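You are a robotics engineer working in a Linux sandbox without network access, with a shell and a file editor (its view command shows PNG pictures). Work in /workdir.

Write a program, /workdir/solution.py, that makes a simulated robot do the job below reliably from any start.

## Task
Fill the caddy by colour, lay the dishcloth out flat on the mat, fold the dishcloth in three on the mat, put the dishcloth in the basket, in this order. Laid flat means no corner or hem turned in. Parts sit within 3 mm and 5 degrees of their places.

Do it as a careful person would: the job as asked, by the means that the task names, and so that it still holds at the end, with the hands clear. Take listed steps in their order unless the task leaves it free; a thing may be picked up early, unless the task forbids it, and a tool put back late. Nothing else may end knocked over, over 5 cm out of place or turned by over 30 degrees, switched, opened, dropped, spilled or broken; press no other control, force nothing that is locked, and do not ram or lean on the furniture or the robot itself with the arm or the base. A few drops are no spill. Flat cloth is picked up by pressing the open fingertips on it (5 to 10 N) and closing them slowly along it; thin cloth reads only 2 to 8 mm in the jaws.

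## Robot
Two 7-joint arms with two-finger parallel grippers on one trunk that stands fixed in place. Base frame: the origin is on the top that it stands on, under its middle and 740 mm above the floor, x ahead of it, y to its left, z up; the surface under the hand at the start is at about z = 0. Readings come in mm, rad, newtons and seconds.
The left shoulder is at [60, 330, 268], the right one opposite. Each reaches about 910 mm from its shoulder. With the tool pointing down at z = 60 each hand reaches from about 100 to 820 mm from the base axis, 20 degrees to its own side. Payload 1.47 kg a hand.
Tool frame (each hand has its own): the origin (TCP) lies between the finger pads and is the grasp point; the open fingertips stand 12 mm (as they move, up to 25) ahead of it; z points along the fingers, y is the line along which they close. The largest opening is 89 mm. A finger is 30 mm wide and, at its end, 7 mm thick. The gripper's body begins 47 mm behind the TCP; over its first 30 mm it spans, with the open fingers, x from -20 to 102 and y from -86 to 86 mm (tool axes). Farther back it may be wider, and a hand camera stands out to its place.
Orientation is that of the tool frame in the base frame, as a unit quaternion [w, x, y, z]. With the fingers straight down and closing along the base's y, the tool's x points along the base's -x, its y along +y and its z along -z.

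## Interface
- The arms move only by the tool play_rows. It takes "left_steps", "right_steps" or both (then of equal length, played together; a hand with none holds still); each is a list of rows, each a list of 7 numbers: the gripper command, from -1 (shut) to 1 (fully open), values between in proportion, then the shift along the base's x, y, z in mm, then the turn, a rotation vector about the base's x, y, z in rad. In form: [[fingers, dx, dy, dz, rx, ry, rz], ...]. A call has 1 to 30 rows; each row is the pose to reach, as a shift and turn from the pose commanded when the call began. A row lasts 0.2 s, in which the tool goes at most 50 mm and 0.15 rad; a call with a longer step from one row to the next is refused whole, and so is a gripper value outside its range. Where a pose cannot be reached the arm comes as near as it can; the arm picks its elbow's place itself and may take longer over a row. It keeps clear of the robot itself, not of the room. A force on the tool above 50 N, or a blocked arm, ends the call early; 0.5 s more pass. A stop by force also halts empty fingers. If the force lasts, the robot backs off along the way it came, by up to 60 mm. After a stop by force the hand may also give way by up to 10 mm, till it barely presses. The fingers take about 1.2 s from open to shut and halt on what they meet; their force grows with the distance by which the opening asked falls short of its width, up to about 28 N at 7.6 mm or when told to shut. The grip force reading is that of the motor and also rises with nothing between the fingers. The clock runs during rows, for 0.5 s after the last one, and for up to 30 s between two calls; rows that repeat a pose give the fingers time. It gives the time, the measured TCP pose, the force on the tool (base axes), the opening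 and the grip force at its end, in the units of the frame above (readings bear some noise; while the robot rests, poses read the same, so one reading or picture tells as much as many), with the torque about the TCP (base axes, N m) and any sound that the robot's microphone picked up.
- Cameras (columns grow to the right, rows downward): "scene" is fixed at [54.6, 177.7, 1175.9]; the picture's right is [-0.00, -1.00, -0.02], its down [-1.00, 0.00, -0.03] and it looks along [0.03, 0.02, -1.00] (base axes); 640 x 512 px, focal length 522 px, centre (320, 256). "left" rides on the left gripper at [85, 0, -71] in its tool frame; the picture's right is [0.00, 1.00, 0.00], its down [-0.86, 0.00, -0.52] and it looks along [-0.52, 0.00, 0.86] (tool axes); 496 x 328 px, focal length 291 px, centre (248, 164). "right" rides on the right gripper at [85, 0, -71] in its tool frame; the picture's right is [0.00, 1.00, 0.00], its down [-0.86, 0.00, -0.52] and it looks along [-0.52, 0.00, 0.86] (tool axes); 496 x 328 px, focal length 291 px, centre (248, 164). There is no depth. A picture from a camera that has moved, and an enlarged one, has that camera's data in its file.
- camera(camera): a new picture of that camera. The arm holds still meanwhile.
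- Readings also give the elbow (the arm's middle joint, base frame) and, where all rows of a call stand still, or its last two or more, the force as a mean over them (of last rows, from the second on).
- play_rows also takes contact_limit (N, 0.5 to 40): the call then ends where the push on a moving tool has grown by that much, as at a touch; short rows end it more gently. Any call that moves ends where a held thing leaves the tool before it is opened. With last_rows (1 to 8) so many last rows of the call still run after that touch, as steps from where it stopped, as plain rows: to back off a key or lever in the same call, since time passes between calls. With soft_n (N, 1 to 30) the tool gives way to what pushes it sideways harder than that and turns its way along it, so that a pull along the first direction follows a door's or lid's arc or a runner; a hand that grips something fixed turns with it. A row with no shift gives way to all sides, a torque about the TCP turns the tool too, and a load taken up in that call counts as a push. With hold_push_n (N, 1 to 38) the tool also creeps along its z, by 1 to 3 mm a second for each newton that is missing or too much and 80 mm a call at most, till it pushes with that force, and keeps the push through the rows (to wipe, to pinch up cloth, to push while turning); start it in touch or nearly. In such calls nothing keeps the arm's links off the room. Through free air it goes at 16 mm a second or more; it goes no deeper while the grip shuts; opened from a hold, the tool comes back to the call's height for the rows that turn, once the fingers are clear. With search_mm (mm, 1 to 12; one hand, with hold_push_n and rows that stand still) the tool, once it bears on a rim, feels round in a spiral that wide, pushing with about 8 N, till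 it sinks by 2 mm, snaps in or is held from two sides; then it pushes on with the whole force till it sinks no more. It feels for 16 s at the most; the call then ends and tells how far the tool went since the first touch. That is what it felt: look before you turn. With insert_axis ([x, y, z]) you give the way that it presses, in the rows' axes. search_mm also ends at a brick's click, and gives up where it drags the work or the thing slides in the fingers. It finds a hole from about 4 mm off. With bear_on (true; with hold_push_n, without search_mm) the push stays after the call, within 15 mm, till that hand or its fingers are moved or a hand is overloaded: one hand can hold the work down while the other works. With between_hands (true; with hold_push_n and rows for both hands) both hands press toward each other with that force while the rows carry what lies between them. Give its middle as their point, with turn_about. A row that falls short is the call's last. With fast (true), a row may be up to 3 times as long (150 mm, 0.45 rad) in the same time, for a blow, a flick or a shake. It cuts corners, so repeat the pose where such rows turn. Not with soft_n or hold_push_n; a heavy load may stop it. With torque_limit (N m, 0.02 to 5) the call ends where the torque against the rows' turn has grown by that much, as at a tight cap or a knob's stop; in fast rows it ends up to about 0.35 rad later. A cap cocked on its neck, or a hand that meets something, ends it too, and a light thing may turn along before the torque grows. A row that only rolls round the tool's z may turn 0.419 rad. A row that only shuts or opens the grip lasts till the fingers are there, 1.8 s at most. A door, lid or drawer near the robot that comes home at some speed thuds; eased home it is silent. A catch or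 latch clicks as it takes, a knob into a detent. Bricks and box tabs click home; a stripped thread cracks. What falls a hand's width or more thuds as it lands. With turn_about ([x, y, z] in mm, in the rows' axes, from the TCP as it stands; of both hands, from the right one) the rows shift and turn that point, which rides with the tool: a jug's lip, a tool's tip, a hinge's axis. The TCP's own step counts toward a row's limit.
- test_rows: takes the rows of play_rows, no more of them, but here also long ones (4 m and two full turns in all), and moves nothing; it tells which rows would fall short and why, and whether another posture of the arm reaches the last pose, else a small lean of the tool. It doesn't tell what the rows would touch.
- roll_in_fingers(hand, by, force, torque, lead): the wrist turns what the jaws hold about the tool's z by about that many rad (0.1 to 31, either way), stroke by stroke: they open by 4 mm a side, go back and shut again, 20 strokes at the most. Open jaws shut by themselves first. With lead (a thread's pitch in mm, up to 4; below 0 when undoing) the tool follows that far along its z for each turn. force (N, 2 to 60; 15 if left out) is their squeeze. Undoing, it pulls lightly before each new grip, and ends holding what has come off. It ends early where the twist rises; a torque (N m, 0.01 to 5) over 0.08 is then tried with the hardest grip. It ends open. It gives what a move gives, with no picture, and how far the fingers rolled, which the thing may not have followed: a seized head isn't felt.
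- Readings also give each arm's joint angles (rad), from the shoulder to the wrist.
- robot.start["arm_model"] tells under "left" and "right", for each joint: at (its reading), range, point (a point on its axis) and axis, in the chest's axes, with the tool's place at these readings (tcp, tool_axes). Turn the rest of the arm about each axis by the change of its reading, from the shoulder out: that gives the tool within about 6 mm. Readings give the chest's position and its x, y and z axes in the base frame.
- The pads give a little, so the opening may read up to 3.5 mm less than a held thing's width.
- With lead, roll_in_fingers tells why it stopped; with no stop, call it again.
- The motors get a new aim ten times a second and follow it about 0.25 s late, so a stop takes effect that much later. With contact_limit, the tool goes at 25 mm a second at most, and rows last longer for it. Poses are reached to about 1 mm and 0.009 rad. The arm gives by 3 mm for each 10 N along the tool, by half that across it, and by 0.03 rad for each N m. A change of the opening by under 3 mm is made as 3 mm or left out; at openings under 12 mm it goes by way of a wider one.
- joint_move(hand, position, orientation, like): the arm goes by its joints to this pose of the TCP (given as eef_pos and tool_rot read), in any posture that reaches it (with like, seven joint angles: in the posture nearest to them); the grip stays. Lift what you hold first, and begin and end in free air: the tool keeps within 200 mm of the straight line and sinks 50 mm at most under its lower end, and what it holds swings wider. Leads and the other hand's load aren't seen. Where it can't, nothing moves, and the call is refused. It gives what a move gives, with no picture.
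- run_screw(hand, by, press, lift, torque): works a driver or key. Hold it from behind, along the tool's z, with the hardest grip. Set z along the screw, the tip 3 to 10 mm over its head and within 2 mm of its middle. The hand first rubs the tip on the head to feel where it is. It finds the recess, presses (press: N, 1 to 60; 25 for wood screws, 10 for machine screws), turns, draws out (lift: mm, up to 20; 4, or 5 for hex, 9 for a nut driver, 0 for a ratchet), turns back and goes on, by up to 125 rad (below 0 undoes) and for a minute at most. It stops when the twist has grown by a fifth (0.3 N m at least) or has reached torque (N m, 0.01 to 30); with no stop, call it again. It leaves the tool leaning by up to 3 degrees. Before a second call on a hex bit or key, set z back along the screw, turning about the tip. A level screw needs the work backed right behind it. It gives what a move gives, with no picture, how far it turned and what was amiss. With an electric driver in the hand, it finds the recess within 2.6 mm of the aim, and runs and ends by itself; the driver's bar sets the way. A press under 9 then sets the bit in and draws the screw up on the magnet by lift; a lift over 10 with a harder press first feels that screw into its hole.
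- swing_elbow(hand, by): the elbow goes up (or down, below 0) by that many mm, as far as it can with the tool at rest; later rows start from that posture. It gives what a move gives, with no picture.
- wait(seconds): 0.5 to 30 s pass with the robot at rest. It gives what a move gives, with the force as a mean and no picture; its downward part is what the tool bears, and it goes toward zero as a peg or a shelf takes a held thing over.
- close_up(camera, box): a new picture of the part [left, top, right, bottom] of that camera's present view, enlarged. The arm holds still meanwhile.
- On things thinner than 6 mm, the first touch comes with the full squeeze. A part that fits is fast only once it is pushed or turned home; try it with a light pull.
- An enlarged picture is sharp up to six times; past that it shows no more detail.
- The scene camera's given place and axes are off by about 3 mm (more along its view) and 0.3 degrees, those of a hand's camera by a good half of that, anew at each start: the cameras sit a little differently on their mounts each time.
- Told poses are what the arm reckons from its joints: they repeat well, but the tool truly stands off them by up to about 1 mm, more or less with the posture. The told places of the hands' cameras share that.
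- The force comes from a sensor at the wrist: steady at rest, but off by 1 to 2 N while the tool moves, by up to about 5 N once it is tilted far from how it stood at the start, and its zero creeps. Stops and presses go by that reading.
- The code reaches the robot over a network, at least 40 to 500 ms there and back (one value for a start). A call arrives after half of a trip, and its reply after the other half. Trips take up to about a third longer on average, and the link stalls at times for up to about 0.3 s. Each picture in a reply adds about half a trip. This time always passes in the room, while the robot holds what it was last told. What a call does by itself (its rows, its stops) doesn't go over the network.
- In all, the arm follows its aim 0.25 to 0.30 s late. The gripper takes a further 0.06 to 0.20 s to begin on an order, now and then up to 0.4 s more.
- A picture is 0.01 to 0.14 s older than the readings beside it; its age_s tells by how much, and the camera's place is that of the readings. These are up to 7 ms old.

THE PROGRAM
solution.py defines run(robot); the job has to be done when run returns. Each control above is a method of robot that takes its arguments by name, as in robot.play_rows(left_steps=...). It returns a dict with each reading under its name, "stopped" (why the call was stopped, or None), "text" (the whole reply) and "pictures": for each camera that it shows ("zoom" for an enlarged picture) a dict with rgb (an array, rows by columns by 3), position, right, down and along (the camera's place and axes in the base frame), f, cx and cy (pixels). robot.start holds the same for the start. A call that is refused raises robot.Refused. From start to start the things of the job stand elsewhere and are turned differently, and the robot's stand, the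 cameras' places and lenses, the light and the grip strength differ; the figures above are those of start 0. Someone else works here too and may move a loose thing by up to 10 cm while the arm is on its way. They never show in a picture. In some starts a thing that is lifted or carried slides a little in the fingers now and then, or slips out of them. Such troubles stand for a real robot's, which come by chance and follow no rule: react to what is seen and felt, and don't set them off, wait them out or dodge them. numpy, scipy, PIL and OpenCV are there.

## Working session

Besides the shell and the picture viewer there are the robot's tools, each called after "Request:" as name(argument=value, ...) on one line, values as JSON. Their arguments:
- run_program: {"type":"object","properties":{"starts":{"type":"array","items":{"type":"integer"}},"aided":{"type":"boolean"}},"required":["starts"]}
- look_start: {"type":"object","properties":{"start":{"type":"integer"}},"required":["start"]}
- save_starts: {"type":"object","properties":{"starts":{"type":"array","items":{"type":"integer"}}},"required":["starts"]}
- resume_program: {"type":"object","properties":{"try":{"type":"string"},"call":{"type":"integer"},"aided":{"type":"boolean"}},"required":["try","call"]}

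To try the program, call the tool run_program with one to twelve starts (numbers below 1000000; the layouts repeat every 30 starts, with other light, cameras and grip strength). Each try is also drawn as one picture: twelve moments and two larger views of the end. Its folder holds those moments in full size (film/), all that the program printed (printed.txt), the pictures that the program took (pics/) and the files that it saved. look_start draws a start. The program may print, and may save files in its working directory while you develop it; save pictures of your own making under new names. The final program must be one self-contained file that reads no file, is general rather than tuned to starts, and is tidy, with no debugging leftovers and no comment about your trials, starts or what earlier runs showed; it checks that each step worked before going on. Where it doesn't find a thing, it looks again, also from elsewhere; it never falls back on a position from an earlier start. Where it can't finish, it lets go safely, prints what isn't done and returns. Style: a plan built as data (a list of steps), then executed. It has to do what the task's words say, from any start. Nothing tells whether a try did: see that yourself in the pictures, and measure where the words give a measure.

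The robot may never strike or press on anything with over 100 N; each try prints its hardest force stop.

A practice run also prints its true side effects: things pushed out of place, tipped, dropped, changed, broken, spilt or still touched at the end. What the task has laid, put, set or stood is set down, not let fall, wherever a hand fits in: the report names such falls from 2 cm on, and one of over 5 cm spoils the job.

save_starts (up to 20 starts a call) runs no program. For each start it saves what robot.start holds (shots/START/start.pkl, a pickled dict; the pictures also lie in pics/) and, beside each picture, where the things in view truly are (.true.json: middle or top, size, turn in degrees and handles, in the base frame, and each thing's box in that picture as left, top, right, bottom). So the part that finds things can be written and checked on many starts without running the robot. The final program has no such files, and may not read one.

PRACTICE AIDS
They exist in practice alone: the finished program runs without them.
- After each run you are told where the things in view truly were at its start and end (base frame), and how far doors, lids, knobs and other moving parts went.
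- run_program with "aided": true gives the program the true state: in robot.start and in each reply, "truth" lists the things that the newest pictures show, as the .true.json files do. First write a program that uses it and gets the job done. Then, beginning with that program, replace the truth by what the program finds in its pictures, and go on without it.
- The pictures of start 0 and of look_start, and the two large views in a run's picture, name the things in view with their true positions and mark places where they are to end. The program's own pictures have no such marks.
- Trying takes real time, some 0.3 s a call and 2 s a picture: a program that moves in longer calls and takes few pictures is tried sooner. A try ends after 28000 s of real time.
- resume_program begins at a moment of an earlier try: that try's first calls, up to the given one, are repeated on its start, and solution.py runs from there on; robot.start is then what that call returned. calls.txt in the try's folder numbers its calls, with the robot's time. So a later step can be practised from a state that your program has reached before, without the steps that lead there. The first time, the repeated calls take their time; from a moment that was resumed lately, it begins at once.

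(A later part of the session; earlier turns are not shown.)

```bash
cd /workdir; cat src/c_tins.py src/e_plan.py dev/dbg.py
```

```text
# ---------------------------------------------------------------- the job

class Setback(Exception):
    """A step did not go as planned and has to be begun anew."""


class Job:
    """The arms, and what has been seen so far."""

    def __init__(self, robot):
        self.arms = Arms(robot)
        self.cast = {}
        self.mat = None
        self.sheet = None
        self.spans_tried = []
        self.overhang = OVERHANG

    def survey(self, hand, xy, yaw, height=540):
        """A picture from straight above xy; it has to show a part of the mat."""
        self.arms.go(hand, view_pose(xy, height, yaw), opening=OPEN)
        picture = self.arms.picture(hand)
        self.cast[hand] = colour_cast(picture)
        return picture

    def close_look(self, hand, middle, half_size, z):
        picture = anchored(self.arms.picture(hand), self.arms.frame(hand)[0])
        return Plan(picture, self.cast[hand], middle, half_size, z)


# ---------------------------------------------------------------- the caddy

TIN_VIEWS = [((280, -160), -270), ((340, -90), -255), ((240, -90), -275), ((320, -220), -245)]
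RIGHT_ASIDE = pose((400, -480), 350, -60)
HOLE_FLOOR = 6
TIN_GRIP = 27                 # fingertips above the foot of a held tin
TIN_OPENING = 62
OVER_TINS = 120
LOOK_FROM = 90                # fingertips above what is looked at closely


class Tin:
    """A tin, standing or lying along an axis, and the hole that has its colour."""

    def __init__(self, hole, label, colour, place, axis):
        self.hole, self.label, self.colour, self.place, self.axis = hole, label, colour, place, axis

    def is_home(self):
        return self.axis is None and length(self.place - self.hole) < 10


def survey_caddy(job):
    job.arms.go('right', RIGHT_ASIDE)
    for xy, yaw in TIN_VIEWS:
        picture = job.survey('left', xy, yaw)
        tops, lids, lying = (Plan(picture, job.cast['left'], (260, -130), (260, 290), z) for z in (CADDY_TOP, TIN_HEIGHT, TIN_RADIUS))
        tins = []
        for hole, label, colour in find_slots(tops):
            place = find_tin(lids, colour)
            found = find_fallen_tin(lying, colour, label) if place is None else (place, None)
            tins += [Tin(hole, label, colour, *found)] if found else []
        if len(tins) == 5:
            return tins
    raise Setback('the caddy and its five tins are not all in sight')


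def hover(arms, xy, z, yaw):
    arms.go('left', pose((max(xy[0], 130), xy[1]), z, yaw), opening=TIN_OPENING)


def holds_tin(arms):
    return abs(arms.gap('left') - 2 * TIN_RADIUS + 1) < 4


def lower_and_let_go(arms, place, lowest):
    """Lowers the left hand until what it holds bears on something, opens it and lifts it clear."""
    arms.go('left', np.r_[place, lowest, arms.pose('left')[3:]], contact_limit=4)
    arms.jaws(['left'], [TIN_OPENING - 6])
    arms.go('left', arms.raised('left', max(20, OVER_TINS - arms.pose('left')[2])))


def stand_up(job, tin, others):
    """Takes a lying tin by its sides and stands it on the mat."""
    arms = job.arms
    yaw = heading(tin.axis) + 180
    yaw += best_yaw('left', [(tin.place, yaw)], -180, 360)
    hover(arms, tin.place - 25 * tin.axis, TIN_HEIGHT + LOOK_FROM, yaw)
    found = find_fallen_tin(job.close_look('left', tin.place, 110, TIN_RADIUS), tin.colour, tin.label)
    if not found:
        raise Setback('a lying tin is no longer where it was')
    grip, yaw = found[0] + 12 * found[1], heading(found[1]) + 180
    yaw += best_yaw('left', [(grip, yaw)], arms.yaw['left'], 360)
    arms.go('left', pose(grip, 130, yaw), pose(grip, 90, yaw))
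    arms.go('left', pose(grip, -3, yaw), contact_limit=4)
    arms.go('left', arms.raised('left', 4))
    arms.jaws(['left'], [0])
    spots = [job.mat[0] + [x, 60] for x in (240, 170, 310)]
    spot = max(spots, key=lambda spot: min(130, *(length(spot - other) for other in others)))
    side = heading(spot - ARM_BASE['left']) - 270
    if not holds_tin(arms) or arms.go('left', arms.raised('left', 85), pose(spot, 90, side), pose(spot, 75, side, -82 * unit(side))):
        arms.jaws(['left'], [TIN_OPENING])
        arms.go('left', pose(arms.pose('left')[:2], 160, arms.yaw['left']))
        raise Setback('a lying tin was not held')
    lower_and_let_go(arms, spot, 30)
    arms.go('left', pose(spot, 200, side))
    tin.place, tin.axis = spot + 22 * unit(side), None


def grip_yaw(tin, others):
    """A yaw at which the fingers come down clear of the other tins."""
    def room(yaw):
        fingers = [tin + side * 42 * unit(yaw + 90) for side in (-1, 1)]
        return min([length(finger - other) for finger in fingers for other in others] + [44])
    return max((-180, -205, -155, -230, -130, -270), key=room)


def grip_tin(job, tin, others):
    """Closes the left hand on a standing tin; returns where its middle is, ahead of the fingers."""
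    arms = job.arms
    for _ in range(5):
        yaw = grip_yaw(tin.place, others)
        hover(arms, tin.place, TIN_HEIGHT + LOOK_FROM, yaw)
        expected, tin.place = tin.place, find_tin(job.close_look('left', tin.place, 130, TIN_HEIGHT - 3), tin.colour)
        if tin.place is None:
            raise Setback('a tin is no longer where it was')
        if length(tin.place - expected) > 15:
            continue
        arms.go('left', pose(tin.place, TIN_HEIGHT + 20, yaw))
        again = find_tin(job.close_look('left', tin.place, 130, TIN_HEIGHT - 2), tin.colour)
        if again is not None and length(again - tin.place) > 6:
            tin.place = again
            continue
        blocked = arms.go('left', pose(tin.place, TIN_GRIP, yaw), contact_limit=4)
        if blocked and arms.pose('left')[2] < CADDY_TOP + 5:
            blocked = arms.go('left', arms.raised('left', 4))
        if not blocked:
            arms.jaws(['left'], [0])
            if holds_tin(arms):
                return (tin.place - arms.pose('left')[:2]) @ unit(yaw)
            arms.jaws(['left'], [TIN_OPENING])
        arms.go('left', arms.raised('left', OVER_TINS - arms.pose('left')[2]))
    raise Setback('a tin could not be gripped')


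def tin_route(start, goal, yaw, others):
    """Poses, from the present one on, that lead a held tin just over the caddy's top and round the others."""
    corners = way_round(start[:2], goal, others, 57)
    z = start[2] + (CADDY_TOP + 8 if corners else TIN_HEIGHT + 20)
    route = [start, pose(start[:2], z, start[3])]
    for corner in corners or [goal]:
        legs = math.ceil(length(corner - route[-1][:2]) / 80)
        route += list(np.linspace(route[-1], pose(corner, z, yaw), legs + 1)[1:])
    return route


def take_tin_back(arms, route):
    """Goes back along a route, a little higher, and stands the held tin where it was."""
    arms.go('left', arms.raised('left', 10), *(p + [0, 0, 10, 0, 0, 0] for p in route[:0:-1]), step=20)
    lower_and_let_go(arms, route[0][:2], route[0][2] - 4)


def put_tin_home(job, tin, others, row):
    arms = job.arms
    yaw = heading(row) - 180
    hover(arms, tin.hole, CADDY_TOP + LOOK_FROM + 20, yaw)
    hole = centre_outline(job.close_look('left', tin.hole, 50, CADDY_TOP), tin.hole, circle(HOLE_RADIUS), 12)
    aim = hole - grip_tin(job, tin, others) * unit(yaw)
    route, gripped = tin_route(arms.pose('left'), aim, yaw, others), arms.picture('left')
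    for i, station in enumerate(route[1:], 1):
        stopped = arms.go('left', station, contact_limit=4)
        if not holds_tin(arms):
            arms.jaws(['left'], [TIN_OPENING])
            arms.go('left', arms.raised('left', 90))
            raise Setback('a tin slipped out of the fingers')
        if stopped or i + 1 < len(route) and has_slid(gripped, arms.picture('left')):
            take_tin_back(arms, route[:i])
            raise Setback('a tin slid in the fingers')
    arms.go('left', pose(aim, route[0][2] - 4, yaw), contact_limit=4)
    is_high = lambda: arms.pose('left')[2] > route[0][2] + CADDY_TOP - 8
    if is_high() and holds_tin(arms) and not has_slid(gripped, arms.picture('left')):
        arms.jaws(['left'], [0, 0], hold_push_n=8, search_mm=5)
        DEV(job,'searched',hole) #DEV
        if is_high():
            take_tin_back(arms, route)
            raise Setback('a tin did not go into its hole')
    arms.jaws(['left'], [46, TIN_OPENING - 6])
    arms.go('left', arms.raised('left', OVER_TINS - arms.pose('left')[2]))
    tin.place = hole


def fill_caddy(job):
    tins = survey_caddy(job)
    others = lambda tin: [other.place for other in tins if other is not tin]
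    for tin in tins:
        if tin.axis is not None:
            stand_up(job, tin, others(tin))
    row = (tins[-1].hole - tins[0].hole) / (4 * HOLE_PITCH)
    for tin in tins:
        if not tin.is_home():
            put_tin_home(job, tin, others(tin), row)


def caddy_is_full(job):
    return all(tin.is_home() for tin in survey_caddy(job))


# ---------------------------------------------------------------- the plan

Step = collections.namedtuple('Step', 'name act is_done tries needs_previous')

PLAN = [
    Step('find the mat', survey_mat, lambda job: job.mat is not None, 2, False),
    Step('fill the caddy by colour', fill_caddy, caddy_is_full, 10, False),
    Step('lay the dishcloth out flat', lay_flat, cloth_is_flat, 20, False),
    Step('fold the dishcloth in three', fold, cloth_is_folded, 5, True),
    Step('put the dishcloth in the basket', put_in_basket, cloth_is_in_basket, 4, True),
]


def put_down(job):
    """Sets down whatever the hands still hold, and leaves them open."""
    arms = job.arms
    if arms.opening['left'] == 0 and holds_tin(arms):
        lower_and_let_go(arms, arms.pose('left')[:2], TIN_GRIP - 4)
    holding = [hand for hand in HANDS if holds_cloth(arms, hand)][:1]
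    for hand in HANDS:
        if arms.opening[hand] == 0 and hand not in holding:
            let_go(arms, [hand], 50)
    if holding == ['left']:
        arms.go('right', RIGHT_ASIDE)
    for hand in holding:
        trail(job, hand)


def succeeds(job, *actions):
    """Does these in turn and returns the last one's answer; after a setback the hands are emptied."""
    try:
        return [action(job) for action in actions][-1]
    except (Setback, job.arms.robot.Refused) as setback:
        print('Setback:', setback)
        put_down(job)
        return False


def run(robot):
    job = Job(robot)
    tries = collections.Counter()
    at = 0
    while at < len(PLAN) and tries[at] < PLAN[at].tries:
        tries[at] += 1
        if succeeds(job, PLAN[at].act, PLAN[at].is_done):
            print('Done:', PLAN[at].name)
            at += 1
            continue
        while PLAN[at].needs_previous and not succeeds(job, PLAN[at - 1].is_done):
            at -= 1
    for step in PLAN[at:]:
        print('Not done:', step.name)

# ======== development hooks
import pickle, time, random
np.set_printoptions(precision=1, suppress=True, linewidth=200)
STARTS={521.9: 0, 514.4: 1, 703.4: 2, 442.9: 3, 481.8: 4, 502.4: 5, 405.6: 6, 466.8: 7, 487.8: 8, 507.9: 9, 397.3: 10, 434.5: 11, 453.2: 12, 489.1: 13, 402.0: 14, 451.6: 15, 538.0: 16, 505.7: 17, 413.3: 18, 617.0: 19, 479.9: 20, 555.4: 21, 445.4: 22, 615.6: 23, 480.9: 24, 600.9: 25, 407.9: 26, 439.7: 27, 487.6: 28, 412.1: 29}
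def which(robot): return 'scene' in robot.start['pictures'] and STARTS.get(round(robot.start['pictures']['scene']['f'],1))

MODEL={'left': {'at': [-1.0184, -0.4859, 0.53041, 2.16543, 0.2419, 1.40866, 2.56127], 'range': [[-3.05433, 3.05433], [-2.02458, 2.05949], [-3.05433, 3.05433], [-0.05236, 3.15905], [-3.05433, 3.05433], [-1.65806, 3.10669], [-3.05433, 3.05433]], 'point': [[60.0, 330.0, 0.0], [60.0, 330.0, 0.0], [-11.8, 213.5, 259.1], [31.8, 233.7, 280.3], [334.9, 410.0, 299.1], [334.9, 410.0, 299.1], [398.5, 451.6, 202.1]], 'axis': [[0.0, 0.0, -1.0], [-0.8513, 0.5247, 0.0], [0.245, 0.3975, -0.8843], [-0.4996, 0.8334, 0.2362], [-0.8255, -0.5407, 0.1617], [-0.5479, 0.8365, -0.0002], [0.0002, 0.0003, 1.0]], 'slides': [False, False, False, False, False, False, False], 'tcp': [398.5, 451.6, 52.3], 'tool_axes': [[-1.0, 0.0005, 0.0002], [0.0005, 1.0, -0.0003], [-0.0002, -0.0003, -1.0]]}, 'right': {'at': [0.33807, 0.13945, 0.59341, 1.54863, -0.07889, 1.4776, -2.20662], 'range': [[-3.05433, 3.05433], [-2.02458, 2.05949], [-3.05433, 3.05433], [-0.05236, 3.15905], [-3.05433, 3.05433], [-1.65806, 3.10669], [-3.05433, 3.05433]], 'point': [[60.0, -330.0, 0.0], [60.0, -330.0, 0.0], [98.4, -316.5, 290.2], [129.3, -274.5, 284.1], [341.1, 2.0, 329.1], [341.1, 2.0, 329.1], [386.4, 63.0, 232.1]], 'axis': [[0.0, 0.0, 1.0], [-0.3317, 0.9434, 0.0], [0.1311, 0.0461, 0.9903], [-0.7975, 0.5983, 0.0777], [0.5917, 0.8007, -0.0932], [-0.8043, 0.5943, -0.0007], [0.0005, -0.0006, -1.0]], 'slides': [False, False, False, False, False, False, False], 'tcp': [386.4, 62.9, 82.3], 'tool_axes': [[-1.0, 0.0005, -0.0005], [0.0005, 1.0, -0.0006], [0.0005, -0.0006, -1.0]]}}

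def wall_gap(h,q):
    m=MODEL[h]; R=np.eye(3); t=np.zeros(3); pts=[]
    for i in range(4):
        p=np.array(m['point'][i]); a=np.array(m['axis'][i]); pts.append(R@p+t); ax=R@a
        Ri=Rotation.from_rotvec(a*(q[i]-m['at'][i])).as_matrix(); t=R@(p-Ri@p)+t; R=R@Ri
    ax=ax*(1 if h=='left' else -1); rr=48*math.sqrt(max(0,1-ax[0]**2))
    return min(pts[2][0]-34,pts[3][0]-rr,pts[3][0]+120*ax[0]-rr)+193
LOG=open('log.txt','w'); DBG={'k':0,'calls':0,'arms':None,'wall':{}}
def log(*a):
    A=DBG['arms']; print('%3d %5.1f'%(DBG['calls'],A.readings['time'] if A else 0),*a,file=LOG,flush=True)
def say(*a): log(*a); print('%d'%DBG['calls'],*a)
def truth(name):
    for t in (DBG['arms'].readings.get('truth') or []):
        if isinstance(t,dict) and t['name']==name: return t
def show(tag,f=say):
    c=truth('dishcloth')
    if c:
        C=np.array(c['own_corners']); f(tag,C.astype(int).tolist(),np.linalg.norm(C-np.roll(C,-1,0),axis=1).round().astype(int),'open',c['lies_open'],'top',c['top_z'])
_init,_note,_move,_picture,_jaws=Arms.__init__,Arms.note,Arms.move,Arms.picture,Arms.jaws
def init(s,robot):
    _init(s,robot); DBG['arms']=s
    if s.readings['time']>1:
        for h in HANDS:
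            q=s.readings[h+'_joint angles']; az=heading(np.array(s.readings[h+'_eef_pos'][:2])-ARM_BASE[h])
            s.yaw[h]=az-180; s.yaw[h]=s.pose(h)[3]; s.opening[h]=0 if s.gap(h)<11 else s.gap(h)
def note(s,r):
    _note(s,r); DBG['calls']+=1
    for h in HANDS:
        w=round(wall_gap(h,s.readings[h+'_joint angles']))
        if w<25 and DBG['wall'].get(h)!=w: say('WALL',h,w,s.pose(h))
        DBG['wall'][h]=w
    if r.get('stopped'): (log if 'as much as was asked' in r['stopped'] or 'left the tool' in r['stopped'] else say)('STOP',r['stopped'][:110])
    t=r.get('text','')
    for line in t.split('\n'):
        if 'sound' in line or 'heard' in line: log('SOUND',line[:150])
    return r
def move(s,ways,**k):
    r=_move(s,ways,**k)
    for h in ways:
        log('move',h,s.pose(h),'F',s.force(h),'gap',s.gap(h),'q',' '.join('%.2f'%q for q in s.readings[h+'_joint angles']))
        if not r and length(s.pose(h)[:3]-ways[h][-1][:3])>8: say('SHORT',h,ways[h][-1],s.pose(h))
    return r
def jaws(s,hands,o,**k):
    r=_jaws(s,hands,o,**k)
    for h in hands: log('jaws',h,s.pose(h),'F',s.force(h),'gap',s.gap(h),k or '')
    return r
def picture(s,hand,box=None):
    import sys
    p=_picture(s,hand,box); f=sys._getframe(1)
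    while f.f_code.co_name in ('plan','shoot','close_look','survey'): f=f.f_back
    name='%03d_%s_%s'%(DBG['calls'],f.f_code.co_name,hand[0]); DBG['name']=name
    pickle.dump((p,s.readings.get('truth')),open(name+'.pkl','wb')); cv2.imwrite(name+'.png',p['rgb'][...,::-1]); show('pic '+name,log)
    return p
Arms.__init__,Arms.note,Arms.move,Arms.picture,Arms.jaws=init,note,move,picture,jaws
def guarded(f):
    def run(robot):
        try: f(robot)
        except Exception as e:
            import traceback; tb=traceback.extract_tb(e.__traceback__); log(traceback.format_exc()); print('EXC',repr(e)[:200],[(t.name,t.lineno) for t in tb[-3:]])
    return run

def dims(S):
    if S.area<0.1: return S.area
    a,b=S.extents(); return [int(q) for q in (a.min(),np.median(a),a.max(),b.min(),np.median(b),b.max(),S.bluntness())],round(S.area,2)
def DEV(job,tag,hole): say(tag)
_sm,_sb=survey_mat,survey_basket
def survey_mat(job):
    S=_sm(job)
    if S.area>0.08: show(str(dims(S)))
    return S
def survey_basket(job):
    r=_sb(job)
    if DBG.get('laid') and r[2].area>0.05: show('B '+str(dims(r[2])))
    DBG['laid']=True
    return r
_Job=Job.__init__
def job_init(s,robot):
    _Job(s,robot); variants(s,which(robot))
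Job.__init__=job_init
def variants(job,v): pass
SIDE=[False]
def side_view(arms, edge=None):
    if not SIDE[0]: return
    if edge is not None:
        arms.go('right', pose((540,-330),300,-200), pose((545,edge[1]-190),130,-270,(0,30)), pose((545,edge[1]-150),-25,-270,(0,52)) if False else pose((545,edge[1]-170),15,-270,(0,45)), opening=OPEN)
    arms.picture('right')
```

```bash
cd /workdir; sed -n 1,420p src/d_cloth.py
```

```text
# ---------------------------------------------------------------- the dishcloth

MAT_VIEWS = [((320, 180), -90), ((340, 140), -110), ((300, 220), -75)]
BASKET_VIEWS = [(230, 590), (300, 540), (200, 650)]
LEFT_ASIDE = pose((380, 560), 220, -140)
EDGE_VIEW = pose((520, -110), 260, -270, (0, 10))
SPREAD_YAW = {'left': -270, 'right': -90}
PINCH_FORCE = 7
RIDGE_OPENING = 54
RIDGE_FLOP = 12               # how far a ridge that is let go falls over
BARE_HEM = 18                 # of the lowest layer, left uncovered by the fold
OVERHANG = 28                 # of the folded cloth beyond the table's edge
GRIP_ASIDE = 13               # from the folded cloth's middle toward its loose lowest corner
AHEAD = np.array([1.0, 0])


def survey_mat(job):
    """The cloth as it lies on the mat; the mat's own place is noted on the way."""
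    job.arms.go('left', LEFT_ASIDE)
    job.arms.centre_elbow('left')
    for xy, yaw in MAT_VIEWS:
        picture = job.survey('right', xy, yaw)
        plan = Plan(picture, job.cast['right'], (300, 180), (280, 380), MAT_TOP + 2)
        if job.mat is None:
            job.mat = find_mat(plan)
        if job.mat is not None:
            job.sheet = Sheet(plan)
            return job.sheet
    raise Setback('the mat is not in sight')


def survey_basket(job):
    """The basket's middle and long axis, and the cloth in or beside it."""
    for xy in BASKET_VIEWS:
        picture = job.survey('left', xy, 0, 520)
        job.arms.centre_elbow('left')
        found = find_basket(Plan(picture, job.cast['left'], (230, 590), (330, 260), BASKET_RIM))
        if found:
            return *found, Sheet(Plan(picture, job.cast['left'], found[0] - [0, 100], (260, 300), BASKET_FLOOR + 5))
    raise Setback('the basket is not in sight')


def holds_cloth(arms, hand):
    return arms.opening[hand] == 0 and 0.7 < arms.gap(hand) < 14


def carry(arms, ways, step=30):
    if arms.move(ways, step=step) or not all(holds_cloth(arms, hand) for hand in ways):
        raise Setback('the cloth slipped out of the fingers or the way was blocked')


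def let_go(arms, hands, opening=30):
    arms.jaws(hands, [opening / 2, opening])
    arms.move({hand: [arms.raised(hand, 80)] for hand in hands})


def pinch(arms, poses, opening):
    """Presses the open fingertips on the cloth at these poses, closes them along it and lifts it a little."""
    hands = list(poses)
    arms.move({hand: [p + [0, 0, 55, 0, 0, 0]] for hand, p in poses.items()}, opening=opening)
    arms.move({hand: [p + [0, 0, 8, 0, 0, 0]] for hand, p in poses.items()}, contact_limit=4)
    if all(arms.pose(hand)[2] < p[2] + 20 for hand, p in poses.items()):
        arms.jaws(hands, [opening] * 4, hold_push_n=PINCH_FORCE)
        arms.jaws(hands, np.linspace(opening, 0, 8)[1:], hold_push_n=PINCH_FORCE)
        arms.move({hand: [arms.raised(hand, 18)] for hand in hands}, rest=3)


def pinch_corner(job, hand, corner, yaw, turn=0, floor=MAT_TOP, outside=8, by_weave=True):
    """Pinches a corner after a close look at it, at about this yaw.

    The jaws close along the corner's own direction, or across the hem that is turned from it by 45 degrees.
    """
    arms, (point, outward, _) = job.arms, corner
    depth = 46 - outside
    for _ in range(5):
        closing = unit(heading(outward) + turn)
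        yaw = heading(closing) + 90 + best_yaw(hand, [(point, heading(closing) + 90)], yaw)
        arms.go(hand, pose(point - 25 * outward, 150, yaw), opening=depth + outside)
        sheet = Sheet(job.close_look(hand, point, 130, floor + 2))
        if not len(sheet.on_table):
            break
        expected, point = point, sheet.tip_near(point, outward)
        log('corner', expected, point) #DEV
        if not can_pinch(hand, point, 15):
            break
        if length(point - expected) > 50:
            continue
        edge = point
        if turn:
            offset = sheet.weave_offset(point, closing) if by_weave else 0
            closing, yaw = unit(heading(closing) + offset), yaw + offset
            edge = sheet.edge_point(point + 13 * np.sign(turn) * left_of(closing), -closing)
        pinch(arms, {hand: pose(edge - (depth - outside) / 2 * closing, floor + 3, yaw)}, depth + outside)
        if holds_cloth(arms, hand):
            return
        say('missed', hand, arms.gap(hand), arms.pose(hand)) #DEV
        let_go(arms, [hand])
        depth, outside = depth + 9, outside - 6
    raise Setback('a corner of the cloth could not be pinched')


def take_out(job):
    """Draws the cloth out of the basket by a corner and along the mat."""
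    arms = job.arms
    middle, axis, sheet = survey_basket(job)
    if sheet.area < 0.05:
        raise Setback('the cloth is not in sight')
    if sheet.share_within(middle, axis, BASKET_SIZE) > 0.97:
        outward = unit(heading(axis) - 45)
        corner = Corner(sheet.points[np.argmax(sheet.points @ outward)], outward, 90)
        pinch_corner(job, 'left', corner, heading(axis), -45, BASKET_FLOOR, 4, by_weave=False)
    else:
        corner = min(free_corners(sheet, 'left'), key=lambda corner: corner.point[1] + corner.angle)
        pinch_corner(job, 'left', corner, -40)
    start, goal = arms.pose('left'), job.mat[0] + [97, 6]
    way = unit(heading(goal - start[:2]))
    carry(arms, {'left': [pose(start[:2], 115, start[3]), pose(0.58 * start[:2] + 0.42 * goal, 100, start[3] / 2 - 40),
                          pose(goal - 60 * way, 45, -80), pose(goal, 8, -80)]}, 35)
    let_go(arms, ['left'])


def free_corners(sheet, hand):
    corners = [tip for tip in sheet.tips() if can_pinch(hand, tip.point)]
    if not corners:
        raise Setback('no corner of the cloth is within reach')
    return corners


def trail(job, hand):
    """Lifts the cloth by the point that a hand holds and lays it out along the mat."""
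    arms, ((_, right), (far, left)) = job.arms, job.mat
    if hand == 'left':
        first, last = pose((far - 70, left + 50), 480, -180), pose((far - 130, right + 10), 15, -180)
    else:
        arms.go('left', LEFT_ASIDE)
        first, last = pose((far - 70, right + 40), 420, -135), pose((far - 120, left - 190), 15, -135)
    arms.go(hand, pose(arms.pose(hand)[:2], max(arms.pose(hand)[2], 200), arms.yaw[hand]), first,
            np.r_[0.8 * last[:2] + 0.2 * first[:2], 70, last[3:]], last, step=35)
    let_go(arms, [hand], 50)


def grip_corners(job, right, left):
    """Takes two corners; the right hand draws the cloth outward first where the left one lies too near its arm."""
    arms = job.arms
    is_square = lambda corner: 80 < corner.angle < 130
    turned = heading(left.point - right.point) - 90
    pinch_corner(job, 'right', right, SPREAD_YAW['right'] + turned, 45 * is_square(right))
    if not can_pinch('left', left.point):
        goal, span = np.array([job.mat[1][0] + 80, job.mat[0][1]]), length(left.point - right.point)
        carry(arms, {'right': [arms.raised('right', 40), pose(goal, 60, heading(left.point - goal) - 180)]}, 25)
        way = heading(left.point - goal) - 8
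        left = left._replace(point=goal + min(span + 50, 400) * unit(way), outward=unit(way - 45))
    pinch_corner(job, 'left', left, SPREAD_YAW['left'] + turned, -45 * is_square(left))


def smooth_corner(arms, hand):
    """Strokes the corner below a hand toward the robot, just above the mat; the pinch leaves it standing up."""
    here = arms.pose(hand)
    lean = within_reach(hand, pose(here[:2] - 50 * AHEAD, MAT_TOP, here[3]))[4:]
    at = lambda x, z: pose(here[:2] + x * AHEAD, z, here[3], lean)
    arms.go(hand, at(12, 25), opening=0, pause=3)
    arms.go(hand, at(12, 0), step=4, contact_limit=2)
    z = arms.pose(hand)[2] + 2
    arms.go(hand, at(12, z), at(-50, z), step=8)
    arms.go(hand, at(-50, z + 20), at(0, 110))


def spread(job):
    """Hangs the cloth between both hands beyond the table's edge and draws it back on to the mat."""
    arms = job.arms
    edge, middle = job.mat[1][0], job.mat[:, 1].mean() + 10

    def through(span, *stations):
        carry(arms, {hand: [pose((edge + x, middle + side * span / 2), z, SPREAD_YAW[hand]) for x, z in stations]
                     for hand, side in (('left', 1), ('right', -1))})

    span = length(arms.pose('left')[:2] - arms.pose('right')[:2]) - 10
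    carry(arms, {hand: [arms.raised(hand, 60)] for hand in HANDS})
    through(span, (-20, 330))
    arms.go('right', arms.pose('right') - [0, 520 - span, 0, 0, 0, 0], step=5, contact_limit=2)
    span = arms.pose('left')[1] - arms.pose('right')[1] - 8
    log('span', span) #DEV
    through(span, (70, 320), (70, 150), (0, 60), (-140, 45), (-273, 24))
    let_go(arms, HANDS, 60)
    for hand in HANDS:
        smooth_corner(arms, hand)


def lay_flat(job):
    """One move toward a flat cloth, chosen by how it lies."""
    sheet, job.sheet = job.sheet or survey_mat(job), None
    if sheet.area < 0.08 or sheet.points[:, 1].max() > job.mat[1][1] + 45:
        job.arms.go('right', RIGHT_ASIDE)
        return take_out(job)
    pair = sheet.spreading_corners(job.spans_tried[-5:])
    log('pairs', sheet.costs[:3]) #DEV
    if pair:
        job.spans_tried.append((pair[0].point + pair[1].point) / 2)
        grip_corners(job, *pair)
        return spread(job)
    middle = sheet.points.mean(0)
    job.arms.go('right', RIGHT_ASIDE)
    pinch_corner(job, 'left', max(free_corners(sheet, 'left'), key=lambda c: length(c.point - middle) - c.angle), -180)
    trail(job, 'left')


def lies_on_mat(job, sheet):
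    return sheet.share_within(job.mat.mean(0), AHEAD, job.mat[1] - job.mat[0] + 10) > 0.98


def cloth_is_flat(job):
    sheet = job.sheet or survey_mat(job)
    if sheet.area < 0.93:
        return False
    widths, lengths = sheet.extents()
    return (widths.min() > 0.93 * CLOTH_WIDTH and lengths.min() > 0.94 * CLOTH_LENGTH and sheet.bluntness() < 780
            and lies_on_mat(job, sheet))


def fold(job):
    """Pinches a ridge two thirds along the cloth and lays it on the right end; the last third trails on top."""
    arms, sheet, job.sheet = job.arms, job.sheet, None
    job.overhang = OVERHANG
    near_right, far_right, far_left, near_left = sheet.corners()
    along = unit(heading(near_left + far_left - near_right - far_right))
    out, yaw = -left_of(along), heading(along) - 270
    right, left = (np.mean([sheet.edge_point(p, inward) for p in np.linspace(near, far, 5)[1:-1]], axis=0)
                   for near, far, inward in ((near_right, far_right, along), (near_left, far_left, -along)))
    reach = (left - right) @ along * 2 / 3 + BARE_HEM / 3
    grips = {hand: sheet.edge_point(right + reach * along + CLOTH_WIDTH / 2 * side * out, -side * out)
             - inside * side * out for hand, side, inside in (('left', 1, 22), ('right', -1, 36))}
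    arms.go('right', pose(grips['right'] - 120 * along, 200, yaw), opening=RIDGE_OPENING)
    arms.move({hand: [pose(grip, 150, yaw)] for hand, grip in grips.items()}, opening=RIDGE_OPENING)
    if not sheet.matches(job.close_look('left', grips['left'], 200, MAT_TOP + 2)):
        raise Setback('the cloth is no longer where it was')
    for wider in (0, 6, 12):
        empty = {hand: pose(grip, MAT_TOP + 3, yaw) for hand, grip in grips.items() if not holds_cloth(arms, hand)}
        if empty:
            pinch(arms, empty, RIDGE_OPENING + wider)
            if wider: say('ridge', wider, arms.gap('left'), arms.gap('right')) #DEV
    way = reach - RIDGE_OPENING / 2 - RIDGE_FLOP - BARE_HEM
    if all(holds_cloth(arms, hand) for hand in HANDS):
        arms.move({hand: [pose(grip - by * along, 60, yaw) for by in (60, way - 60)] for hand, grip in grips.items()}, step=15)
        hems = {hand: grip - (reach - RIDGE_OPENING / 2) * along for hand, grip in grips.items()}
        hems = {hand: Sheet(job.close_look(hand, hem, 60, MAT_TOP + 1)).edge_point(hem - 8 * along, along) for hand, hem in hems.items()}
        log('hems', [(hems[h] - grips[h]) @ along + reach - RIDGE_OPENING / 2 for h in HANDS]) #DEV
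        arms.move({hand: [pose(hem + (BARE_HEM + RIDGE_FLOP) * along, 14, yaw)] for hand, hem in hems.items()}, step=15)
    let_go(arms, HANDS)
    arms.go('right', pose(grips['right'] - 400 * along + 100 * out, 250, -150))


def is_third(sheet, tolerance):
    """Whether the cloth lies as an oblong of its whole width and a third of its length; one end may overhang."""
    if not 0.26 < sheet.area < 0.41:
        return False
    widths, thirds = sheet.extents()
    unseen = 2 * OVERHANG if sheet.points[:, 0].max() > TABLE_EDGE - 8 else 0
    return (-unseen - 24 < np.median(widths) - CLOTH_WIDTH < 24
            and abs(3 * thirds / CLOTH_LENGTH - 1.03).max() < tolerance)


def cloth_is_folded(job):
    return is_third(job.sheet or survey_mat(job), 0.16)


def far_end(sheet):
    """The middle of the folded cloth's far end, reckoned from the near one, and the way that it faces."""
    out = unit(sheet.direction())
    return sheet.edge_point(sheet.points.mean(0) - CLOTH_WIDTH / 2 * out, out) + (CLOTH_WIDTH + 5) * out, out


def slide(job, by):
    """Presses on the lowest layer's bare hem and draws the folded cloth toward the table's edge."""
    arms, sheet, job.sheet = job.arms, job.sheet, None
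    out, stroke, corner = unit(sheet.direction()), min(by + 14, 90), sheet.corners()[1]
    yaw, left = heading(out) - 180, left_of(out)
    hem = sheet.edge_point(corner - max(40, corner[0] + stroke - job.mat[1][0] - 5) * out, left)
    arms.go('right', pose(hem, 150, yaw), opening=50)
    plan = job.close_look('right', hem, 150, MAT_TOP + 1)
    if not sheet.matches(plan):
        raise Setback('the cloth is no longer where it was')
    hem = Sheet(plan).edge_point(hem, left)
    arms.go('right', pose(hem - 6 * left, 50, yaw, -3 * left), opening=0, rest=3)
    arms.go('right', pose(hem - 6 * left, MAT_TOP + 7, yaw, -3 * left), pose(hem + 8 * left, MAT_TOP + 5, yaw, -3 * left),
            contact_limit=4)
    arms.jaws(['right'], [0] * 4, hold_push_n=PINCH_FORCE)
    arms.go('right', arms.pose('right') + [stroke, -0.45 * stroke, 0, 0, 0, 0], step=6, pause=6, hold_push_n=PINCH_FORCE)
    arms.picture('right') #DEV
    arms.go('right', arms.raised('right', 80))


def slide_to_edge(job):
    for enough in (8, 11, 14, 17, 20):
        missing = TABLE_EDGE + job.overhang - far_end(job.sheet)[0][0]
        log('missing', missing) #DEV
        if missing < enough:
            return
        slide(job, missing)
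        if not cloth_is_folded(job):
            raise Setback('the fold came apart')
    raise Setback('the folded cloth does not come to the edge of the table')


def scoop(job):
    """Takes the overhanging end by its faces: one finger goes under it and lifts it, the other closes on it."""
    arms, sheet, job.sheet = job.arms, job.sheet, None
    end, out = far_end(sheet)
    end, yaw = end - GRIP_ASIDE * left_of(out), heading(out) - 90
    arms.go('left', pose((450, 350), 250, -90), pose(end - 30 * out, 150, yaw), opening=OPEN)
    plan = job.close_look('left', end, 150, 0)
    if not sheet.matches(plan):
        raise Setback('the cloth is no longer where it was')
    edge = end + (find_table_edge(plan) - end[0] + 15 * abs(out[1])) / out[0] * out
    log('edge', edge, end, heading(out)) #DEV

    def lower_finger_at(beyond, z, opening=OPEN, lean=42):
        inward, up = opening / 2 * unit(lean) + OPEN_SHORTER * (opening / OPEN) ** 2 * unit(lean - 90)
        return pose(edge + (beyond - inward) * out, z + up, yaw, -lean * out)

    arms.go('left', lower_finger_at(30, 60), lower_finger_at(30, 20))
    under = ((28, -30), (18, -45), (4, -45), (4, 8), (-3, 11))
    if not arms.go('left', *(lower_finger_at(*at) for at in under), contact_limit=5):
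        arms.go('left', lower_finger_at(-6, 11, 0, 38), step=4, shutting=True, rest=4)
    arms.picture('left'); say('scooped', arms.gap('left'), end, round(heading(out))) #DEV
    if holds_cloth(arms, 'left'):
        carry(arms, {'left': [lower_finger_at(-15, 45, 0, 25), lower_finger_at(-85, 90, 0, 0)]}, 15)
        left_behind = Sheet(Plan(arms.picture('right'), job.cast['right'], edge - [10, 0], (22, 110), 0))
        show('lifted', log) #DEV
        if not left_behind.area:
            return carry(arms, {'left': [lower_finger_at(-170, 350, 0, 0)]}, 25)
        arms.go('left', lower_finger_at(-15, 45, 0, 25), lower_finger_at(-6, 11, 0, 38), step=15)
    arms.jaws(['left'], [20])
    arms.go('left', lower_finger_at(30, 15, 20, 30), lower_finger_at(40, 100, 20, 20), step=15)
    job.overhang += 8
    raise Setback('the end of the folded cloth was not caught whole')


def put_in_basket(job):
    """Lifts the folded cloth by one end and lays it down along the basket's floor."""
    arms = job.arms
    slide_to_edge(job)
    arms.go('right', EDGE_VIEW)
    middle, axis, _ = survey_basket(job)
    scoop(job)

    def along_basket(*stations, aside=GRIP_ASIDE):
        return [pose(middle + x * axis - aside * left_of(axis), z, heading(axis) - 90, -lean * axis) for x, z, lean in stations]

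    if arms.swing('left', *along_basket((-150, 350, 0))):
        raise Setback('the way to the basket was blocked')
    log('swung', arms.readings['left_joint angles']) #DEV
    arms.picture('left'); show('over %s'%arms.pose('left')[:2],log) #DEV
    carry(arms, {'left': along_basket((-168, 310, 0), (-165, 265, 0), aside=GRIP_ASIDE / 2) + along_basket((40, 120, 20))
                         + along_basket((108, 60, 32), aside=GRIP_ASIDE + 20)}, 15)
    arms.picture('left'); show('taut',log) #DEV
    arms.go('left', *along_basket((108, 22, 32)), step=6, contact_limit=6)
    arms.picture('left'); show('laid',log) #DEV
    arms.jaws(['left'], [20, 20])
    arms.go('left', *along_basket((135, 45, 32), (160, 90, 25), (160, 200, 0)), step=20)


def cloth_is_in_basket(job):
    middle, axis, sheet = survey_basket(job)
    return is_third(sheet, 0.22) and sheet.share_within(middle, axis, np.subtract(BASKET_SIZE, 10)) > 0.99
```

```bash
cd /workdir; sed -n '421,$p' src/d_cloth.py
```

```text
(no output)
```

```bash
cd /workdir; for d in runs/051_start*; do echo == $d; grep -E "^ *[0-9]+ +[0-9.]+ (over|taut|laid|B |scooped|lifted)" $d/log.txt | cut -c1-200; done; ls runs/051_start14 | head -80
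```

```text
== runs/051_start0
101 231.0 scooped 3.8 [531.1  50.5] 6
103 233.8 lifted [[394, 137, 128], [462, 16, 91], [248, -42, 10], [240, 99, 29]] [144 236 142 187] open 0.27 top 132.0
106 240.5 over [127.1 605.2] [[189, 659, 367], [163, 570, 350], [123, 548, 79], [106, 686, 99]] [ 94 275 140 282] open 0.08 top 392.0
109 249.3 taut [[443, 609, 53], [394, 499, 33], [121, 564, 10], [169, 682, 29]] [122 282 129 285] open 0.33 top 96.0
111 252.3 laid [[437, 601, 11], [396, 508, 11], [122, 564, 11], [168, 683, 27]] [102 280 129 282] open 0.31 top 61.0
116 262.3 B ([295, 297, 300, 121, 135, 138, 639], 0.32) [[441, 609, 10], [383, 491, 12], [122, 564, 11], [169, 683, 27]] [131 271 129 282] open 0.33 top 45.0
== runs/051_start10
131 317.8 scooped 3.2 [524.   27.8] 1
133 320.9 lifted [[226, 100, 33], [235, -42, 15], [436, -30, 110], [405, 117, 99]] [143 223 151 192] open 0.26 top 125.0
136 327.8 over [ 29.7 531.7] [[2, 585, 71], [39, 468, 80], [58, 479, 370], [17, 622, 355]] [123 291 150 287] open 0.06 top 385.0
139 337.1 taut [[17, 587, 30], [50, 475, 14], [312, 511, 73], [297, 649, 41]] [118 271 142 287] open 0.33 top 91.0
141 340.4 laid [[16, 585, 27], [50, 475, 14], [318, 535, 32], [293, 660, 13]] [116 275 129 287] open 0.32 top 54.0
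146 350.9 B ([291, 296, 300, 128, 135, 138, 828], 0.31) [[16, 585, 27], [50, 475, 14], [326, 531, 12], [291, 666, 9]] [116 282 139 287] open 0.34 top 37.0
== runs/051_start12
102 259.6 scooped 3.2 [532.4  36.3] 7
104 263.1 lifted [[406, 118, 115], [441, -42, 119], [245, -54, 4], [233, 75, 26]] [164 228 131 199] open 0.26 top 123.0
107 270.7 over [ 30.4 565.3] [[13, 660, 372], [50, 499, 378], [40, 499, 86], [-2, 638, 88]] [165 292 145 285] open 0.06 top 384.0
110 280.1 taut [[310, 678, 55], [320, 526, 79], [44, 501, 9], [27, 631, 31]] [154 286 133 288] open 0.36 top 88.0
112 283.6 laid [[307, 681, 9], [327, 552, 32], [45, 500, 9], [27, 631, 31]] [133 288 134 285] open 0.36 top 52.0
117 294.9 B ([288, 294, 300, 141, 146, 152, 757], 0.34) [[307, 682, 9], [334, 550, 10], [45, 500, 9], [27, 631, 31]] [135 293 134 285] open 0.37 top 39.0
== runs/051_start14
100 237.6 scooped 4.1 [533.9  63.7] 12
102 240.5 lifted [[458, 110, 107], [460, 3, 96], [263, -55, 6], [239, 88, 30]] [108 224 147 233] open 0.27 top 128.0
105 247.9 over [ 24.8 589.7] [[86, 641, 368], [51, 542, 353], [25, 543, 78], [8, 677, 96]] [106 276 136 285] open 0.07 top 387.0
108 256.9 taut [[335, 605, 52], [298, 541, 50], [25, 550, 9], [56, 660, 30]] [ 74 276 116 285] open 0.33 top 92.0
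110 260.1 laid [[331, 601, 9], [299, 555, 11], [25, 549, 9], [56, 660, 30]] [ 56 274 117 282] open 0.32 top 57.0
115 270.8 B ([292, 294, 295, 127, 136, 143, 632], 0.32) [[334, 608, 10], [300, 555, 13], [25, 549, 9], [57, 660, 30]] [ 63 275 117 283] open 0.34 top 37.0
== runs/051_start15
 90 212.3 scooped 3.2 [528.   62.2] 9
 92 215.2 lifted [[406, 140, 119], [450, -13, 103], [237, -29, 8], [232, 98, 23]] [160 234 128 203] open 0.25 top 122.0
 95 222.2 over [ 31.  549.9] [[4, 642, 378], [52, 485, 364], [42, 494, 76], [-2, 622, 90]] [165 288 136 289] open 0.05 top 382.0
 98 231.3 taut [[320, 643, 66], [309, 487, 65], [28, 504, 10], [48, 622, 32]] [156 287 122 275] open 0.34 top 89.0
100 234.4 laid [[323, 629, 9], [319, 512, 21], [28, 504, 11], [46, 624, 31]] [118 291 123 278] open 0.34 top 53.0
105 244.5 B ([290, 294, 295, 128, 140, 151, 728], 0.32) [[323, 630, 9], [321, 507, 12], [28, 504, 11], [46, 624, 31]] [123 293 123 278] open 0.35 top 43.0
== runs/051_start19
 91 218.2 scooped 3.5 [526.1  53.3] 6
 93 221.0 lifted [[411, 131, 115], [446, -11, 104], [234, -32, 9], [232, 99, 30]] [147 233 133 201] open 0.25 top 118.0
 96 227.8 over [ 37.3 535.8] [[48, 624, 375], [77, 495, 363], [54, 464, 80], [22, 610, 84]] [133 286 150 292] open 0.06 top 378.0
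 99 236.5 taut [[326, 623, 64], [318, 479, 64], [54, 468, 14], [50, 614, 37]] [144 269 148 277] open 0.34 top 84.0
101 239.5 laid [[333, 634, 21], [329, 507, 22], [56, 468, 17], [50, 614, 37]] [127 276 147 284] open 0.35 top 48.0
106 249.2 B ([294, 298, 300, 137, 143, 150, 715], 0.34) [[336, 633, 13], [332, 495, 9], [55, 468, 16], [50, 614, 37]] [138 278 148 288] open 0.37 top 37.0
== runs/051_start22
135 315.0 scooped 3.3 [520.9  14.6] 3
137 317.9 lifted [[214, 65, 27], [234, -53, 11], [438, -47, 110], [371, 31, 56]] [121 227 116 163] open 0.25 top 126.0
140 325.0 over [  9.2 598.5] [[-5, 658, 69], [11, 549, 78], [22, 539, 370], [-41, 627, 322]] [111 292 118 257] open 0.06 top 386.0
143 333.8 taut [[20, 665, 23], [46, 559, 21], [276, 497, 72], [289, 642, 56]] [109 244 146 272] open 0.33 top 93.0
145 336.9 laid [[20, 665, 23], [46, 558, 20], [292, 520, 28], [298, 643, 12]] [110 249 124 279] open 0.33 top 52.0
150 347.7 B ([290, 293, 297, 130, 137, 145, 733], 0.32) [[20, 665, 23], [46, 558, 20], [294, 514, 9], [299, 647, 10]] [110 252 133 280] open 0.35 top 39.0
== runs/051_start24
104 242.0 scooped 4.3 [529.9  42.1] 9
106 244.8 lifted [[427, 120, 108], [441, -37, 117], [251, -57, 8], [225, 73, 15]] [158 220 133 227] open 0.26 top 122.0
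109 252.2 over [ 42.2 637.4] [[53, 737, 371], [24, 574, 376], [19, 594, 87], [51, 724, 84]] [166 290 134 287] open 0.06 top 383.0
112 260.8 taut [[341, 620, 52], [303, 507, 43], [56, 580, 23], [66, 706, 23]] [120 258 126 290] open 0.34 top 86.0
114 263.8 laid [[339, 614, 9], [308, 522, 10], [58, 580, 24], [66, 706, 23]] [ 97 257 126 288] open 0.33 top 49.0
119 274.3 B ([305, 308, 309, 130, 135, 140, 935], 0.33) [[342, 619, 9], [308, 517, 9], [57, 580, 24], [65, 706, 23]] [108 259 126 291] open 0.35 top 37.0
== runs/051_start4
 91 235.1 scooped 4.4 [523.   45.6] 5
 93 238.4 lifted [[421, 126, 117], [441, -20, 110], [237, -42, 10], [234, 94, 21]] [148 228 136 213] open 0.26 top 123.0
 96 245.8 over [105.7 553.8] [[119, 643, 377], [121, 494, 370], [109, 481, 82], [101, 621, 90]] [149 289 140 288] open 0.05 top 383.0
 99 255.4 taut [[402, 618, 64], [378, 474, 74], [103, 478, 14], [123, 622, 29]] [146 281 146 281] open 0.35 top 89.0
101 258.9 laid [[407, 615, 18], [392, 499, 30], [105, 477, 14], [124, 621, 30]] [118 288 146 283] open 0.34 top 52.0
106 270.7 B ([291, 305, 311, 130, 141, 146, 811], 0.33) [[410, 621, 10], [396, 492, 14], [105, 477, 14], [124, 621, 30]] [130 291 146 287] open 0.36 top 38.0
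== runs/051_start6
102 243.2 scooped 4.0 [531.5  55.9] 10
104 246.0 lifted [[382, 121, 119], [438, -18, 117], [251, -47, 8], [240, 84, 28]] [150 218 133 173] open 0.24 top 124.0
107 252.6 over [ 84.6 551.5] [[56, 638, 378], [110, 500, 375], [105, 479, 90], [57, 613, 89]] [148 286 142 290] open 0.05 top 383.0
110 261.3 taut [[352, 693, 63], [372, 553, 75], [104, 482, 13], [87, 619, 31]] [142 284 139 277] open 0.34 top 88.0
112 264.3 laid [[357, 693, 15], [372, 576, 36], [106, 481, 13], [86, 618, 31]] [120 283 140 282] open 0.33 top 52.0
117 274.1 B ([291, 296, 299, 133, 138, 147, 691], 0.33) [[357, 699, 9], [384, 572, 9], [106, 481, 13], [86, 618, 31]] [130 293 140 284] open 0.35 top 47.0
== runs/051_start7
131 336.3 scooped 3.2 [535.4  27.6] 4
133 339.6 lifted [[229, 93, 20], [249, -48, 14], [431, -22, 114], [406, 118, 75]] [143 209 147 187] open 0.25 top 128.0
136 347.0 over [128.9 576.8] [[124, 606, 59], [121, 482, 89], [138, 532, 373], [75, 606, 307]] [128 289 117 253] open 0.07 top 388.0
139 356.4 taut [[126, 620, 15], [127, 495, 34], [405, 491, 62], [321, 545, 38]] [126 279 103 210] open 0.32 top 94.0
141 360.0 laid [[126, 619, 16], [127, 495, 34], [409, 507, 33], [323, 558, 18]] [125 282 101 206] open 0.32 top 56.0
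146 371.8 B ([290, 300, 306, 125, 135, 139, 854], 0.31) [[126, 619, 16], [127, 495, 33], [416, 496, 9], [327, 554, 19]] [125 290 107 211] open 0.34 top 48.0
== runs/051_start9
003_survey_mat_r.pkl
003_survey_mat_r.png
006_survey_basket_l.pkl
006_survey_basket_l.png
008_pinch_corner_l.pkl
008_pinch_corner_l.png
019_survey_mat_r.pkl
019_survey_mat_r.png
021_pinch_corner_r.pkl
021_pinch_corner_r.png
029_pinch_corner_l.pkl
029_pinch_corner_l.png
051_survey_mat_r.pkl
051_survey_mat_r.png
054_fold_l.pkl
054_fold_l.png
061_fold_l.pkl
061_fold_l.png
062_fold_r.pkl
062_fold_r.png
069_survey_mat_r.pkl
069_survey_mat_r.png
071_slide_r.pkl
071_slide_r.png
076_slide_r.pkl
076_slide_r.png
080_survey_mat_r.pkl
080_survey_mat_r.png
082_slide_r.pkl
082_slide_r.png
087_slide_r.pkl
087_slide_r.png
091_survey_mat_r.pkl
091_survey_mat_r.png
094_survey_basket_l.pkl
094_survey_basket_l.png
096_scoop_l.pkl
096_scoop_l.png
100_scoop_l.pkl
100_scoop_l.png
102_scoop_r.pkl
102_scoop_r.png
105_put_in_basket_l.pkl
105_put_in_basket_l.png
108_put_in_basket_l.pkl
108_put_in_basket_l.png
110_put_in_basket_l.pkl
110_put_in_basket_l.png
114_survey_basket_l.pkl
114_survey_basket_l.png
calls.txt
film
film.png
log.txt
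pics
printed.txt
solution.py
```

```bash
cd /workdir; fs=""; for d in runs/051_start*; do f=$(ls $d/*survey_basket_l.png | tail -1); fs="$fs $f"; done; echo $fs; python3 dev/tile.py 4 0.8 $fs; cat dev/tile.py
```

```text
runs/051_start0/115_survey_basket_l.png runs/051_start10/145_survey_basket_l.png runs/051_start12/116_survey_basket_l.png runs/051_start14/114_survey_basket_l.png runs/051_start15/104_survey_basket_l.png runs/051_start19/105_survey_basket_l.png runs/051_start22/149_survey_basket_l.png runs/051_start24/118_survey_basket_l.png runs/051_start4/105_survey_basket_l.png runs/051_start6/116_survey_basket_l.png runs/051_start7/145_survey_basket_l.png runs/051_start9/006_survey_basket_l.png
import sys,cv2,numpy as np,os
def tile(files,cols=2,scale=1.0,out='dev/t.png'):
    ims=[]
    for f in files:
        im=cv2.imread(f) if isinstance(f,str) else f
        im=cv2.resize(im,None,fx=scale,fy=scale,interpolation=cv2.INTER_CUBIC if scale>1 else cv2.INTER_AREA)
        if isinstance(f,str): cv2.putText(im,os.path.basename(f)[:-4],(3,14),0,0.5,(0,255,255),1)
        ims.append(im)
    h=max(i.shape[0] for i in ims); w=max(i.shape[1] for i in ims)
    rows=-(-len(ims)//cols)
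    M=np.zeros((rows*h,cols*w,3),np.uint8)
    for k,i in enumerate(ims):
        M[(k//cols)*h:(k//cols)*h+i.shape[0],(k%cols)*w:(k%cols)*w+i.shape[1]]=i
    cv2.imwrite(out,M)
if __name__=='__main__':
    tile(sys.argv[3:],int(sys.argv[1]),float(sys.argv[2]))
```

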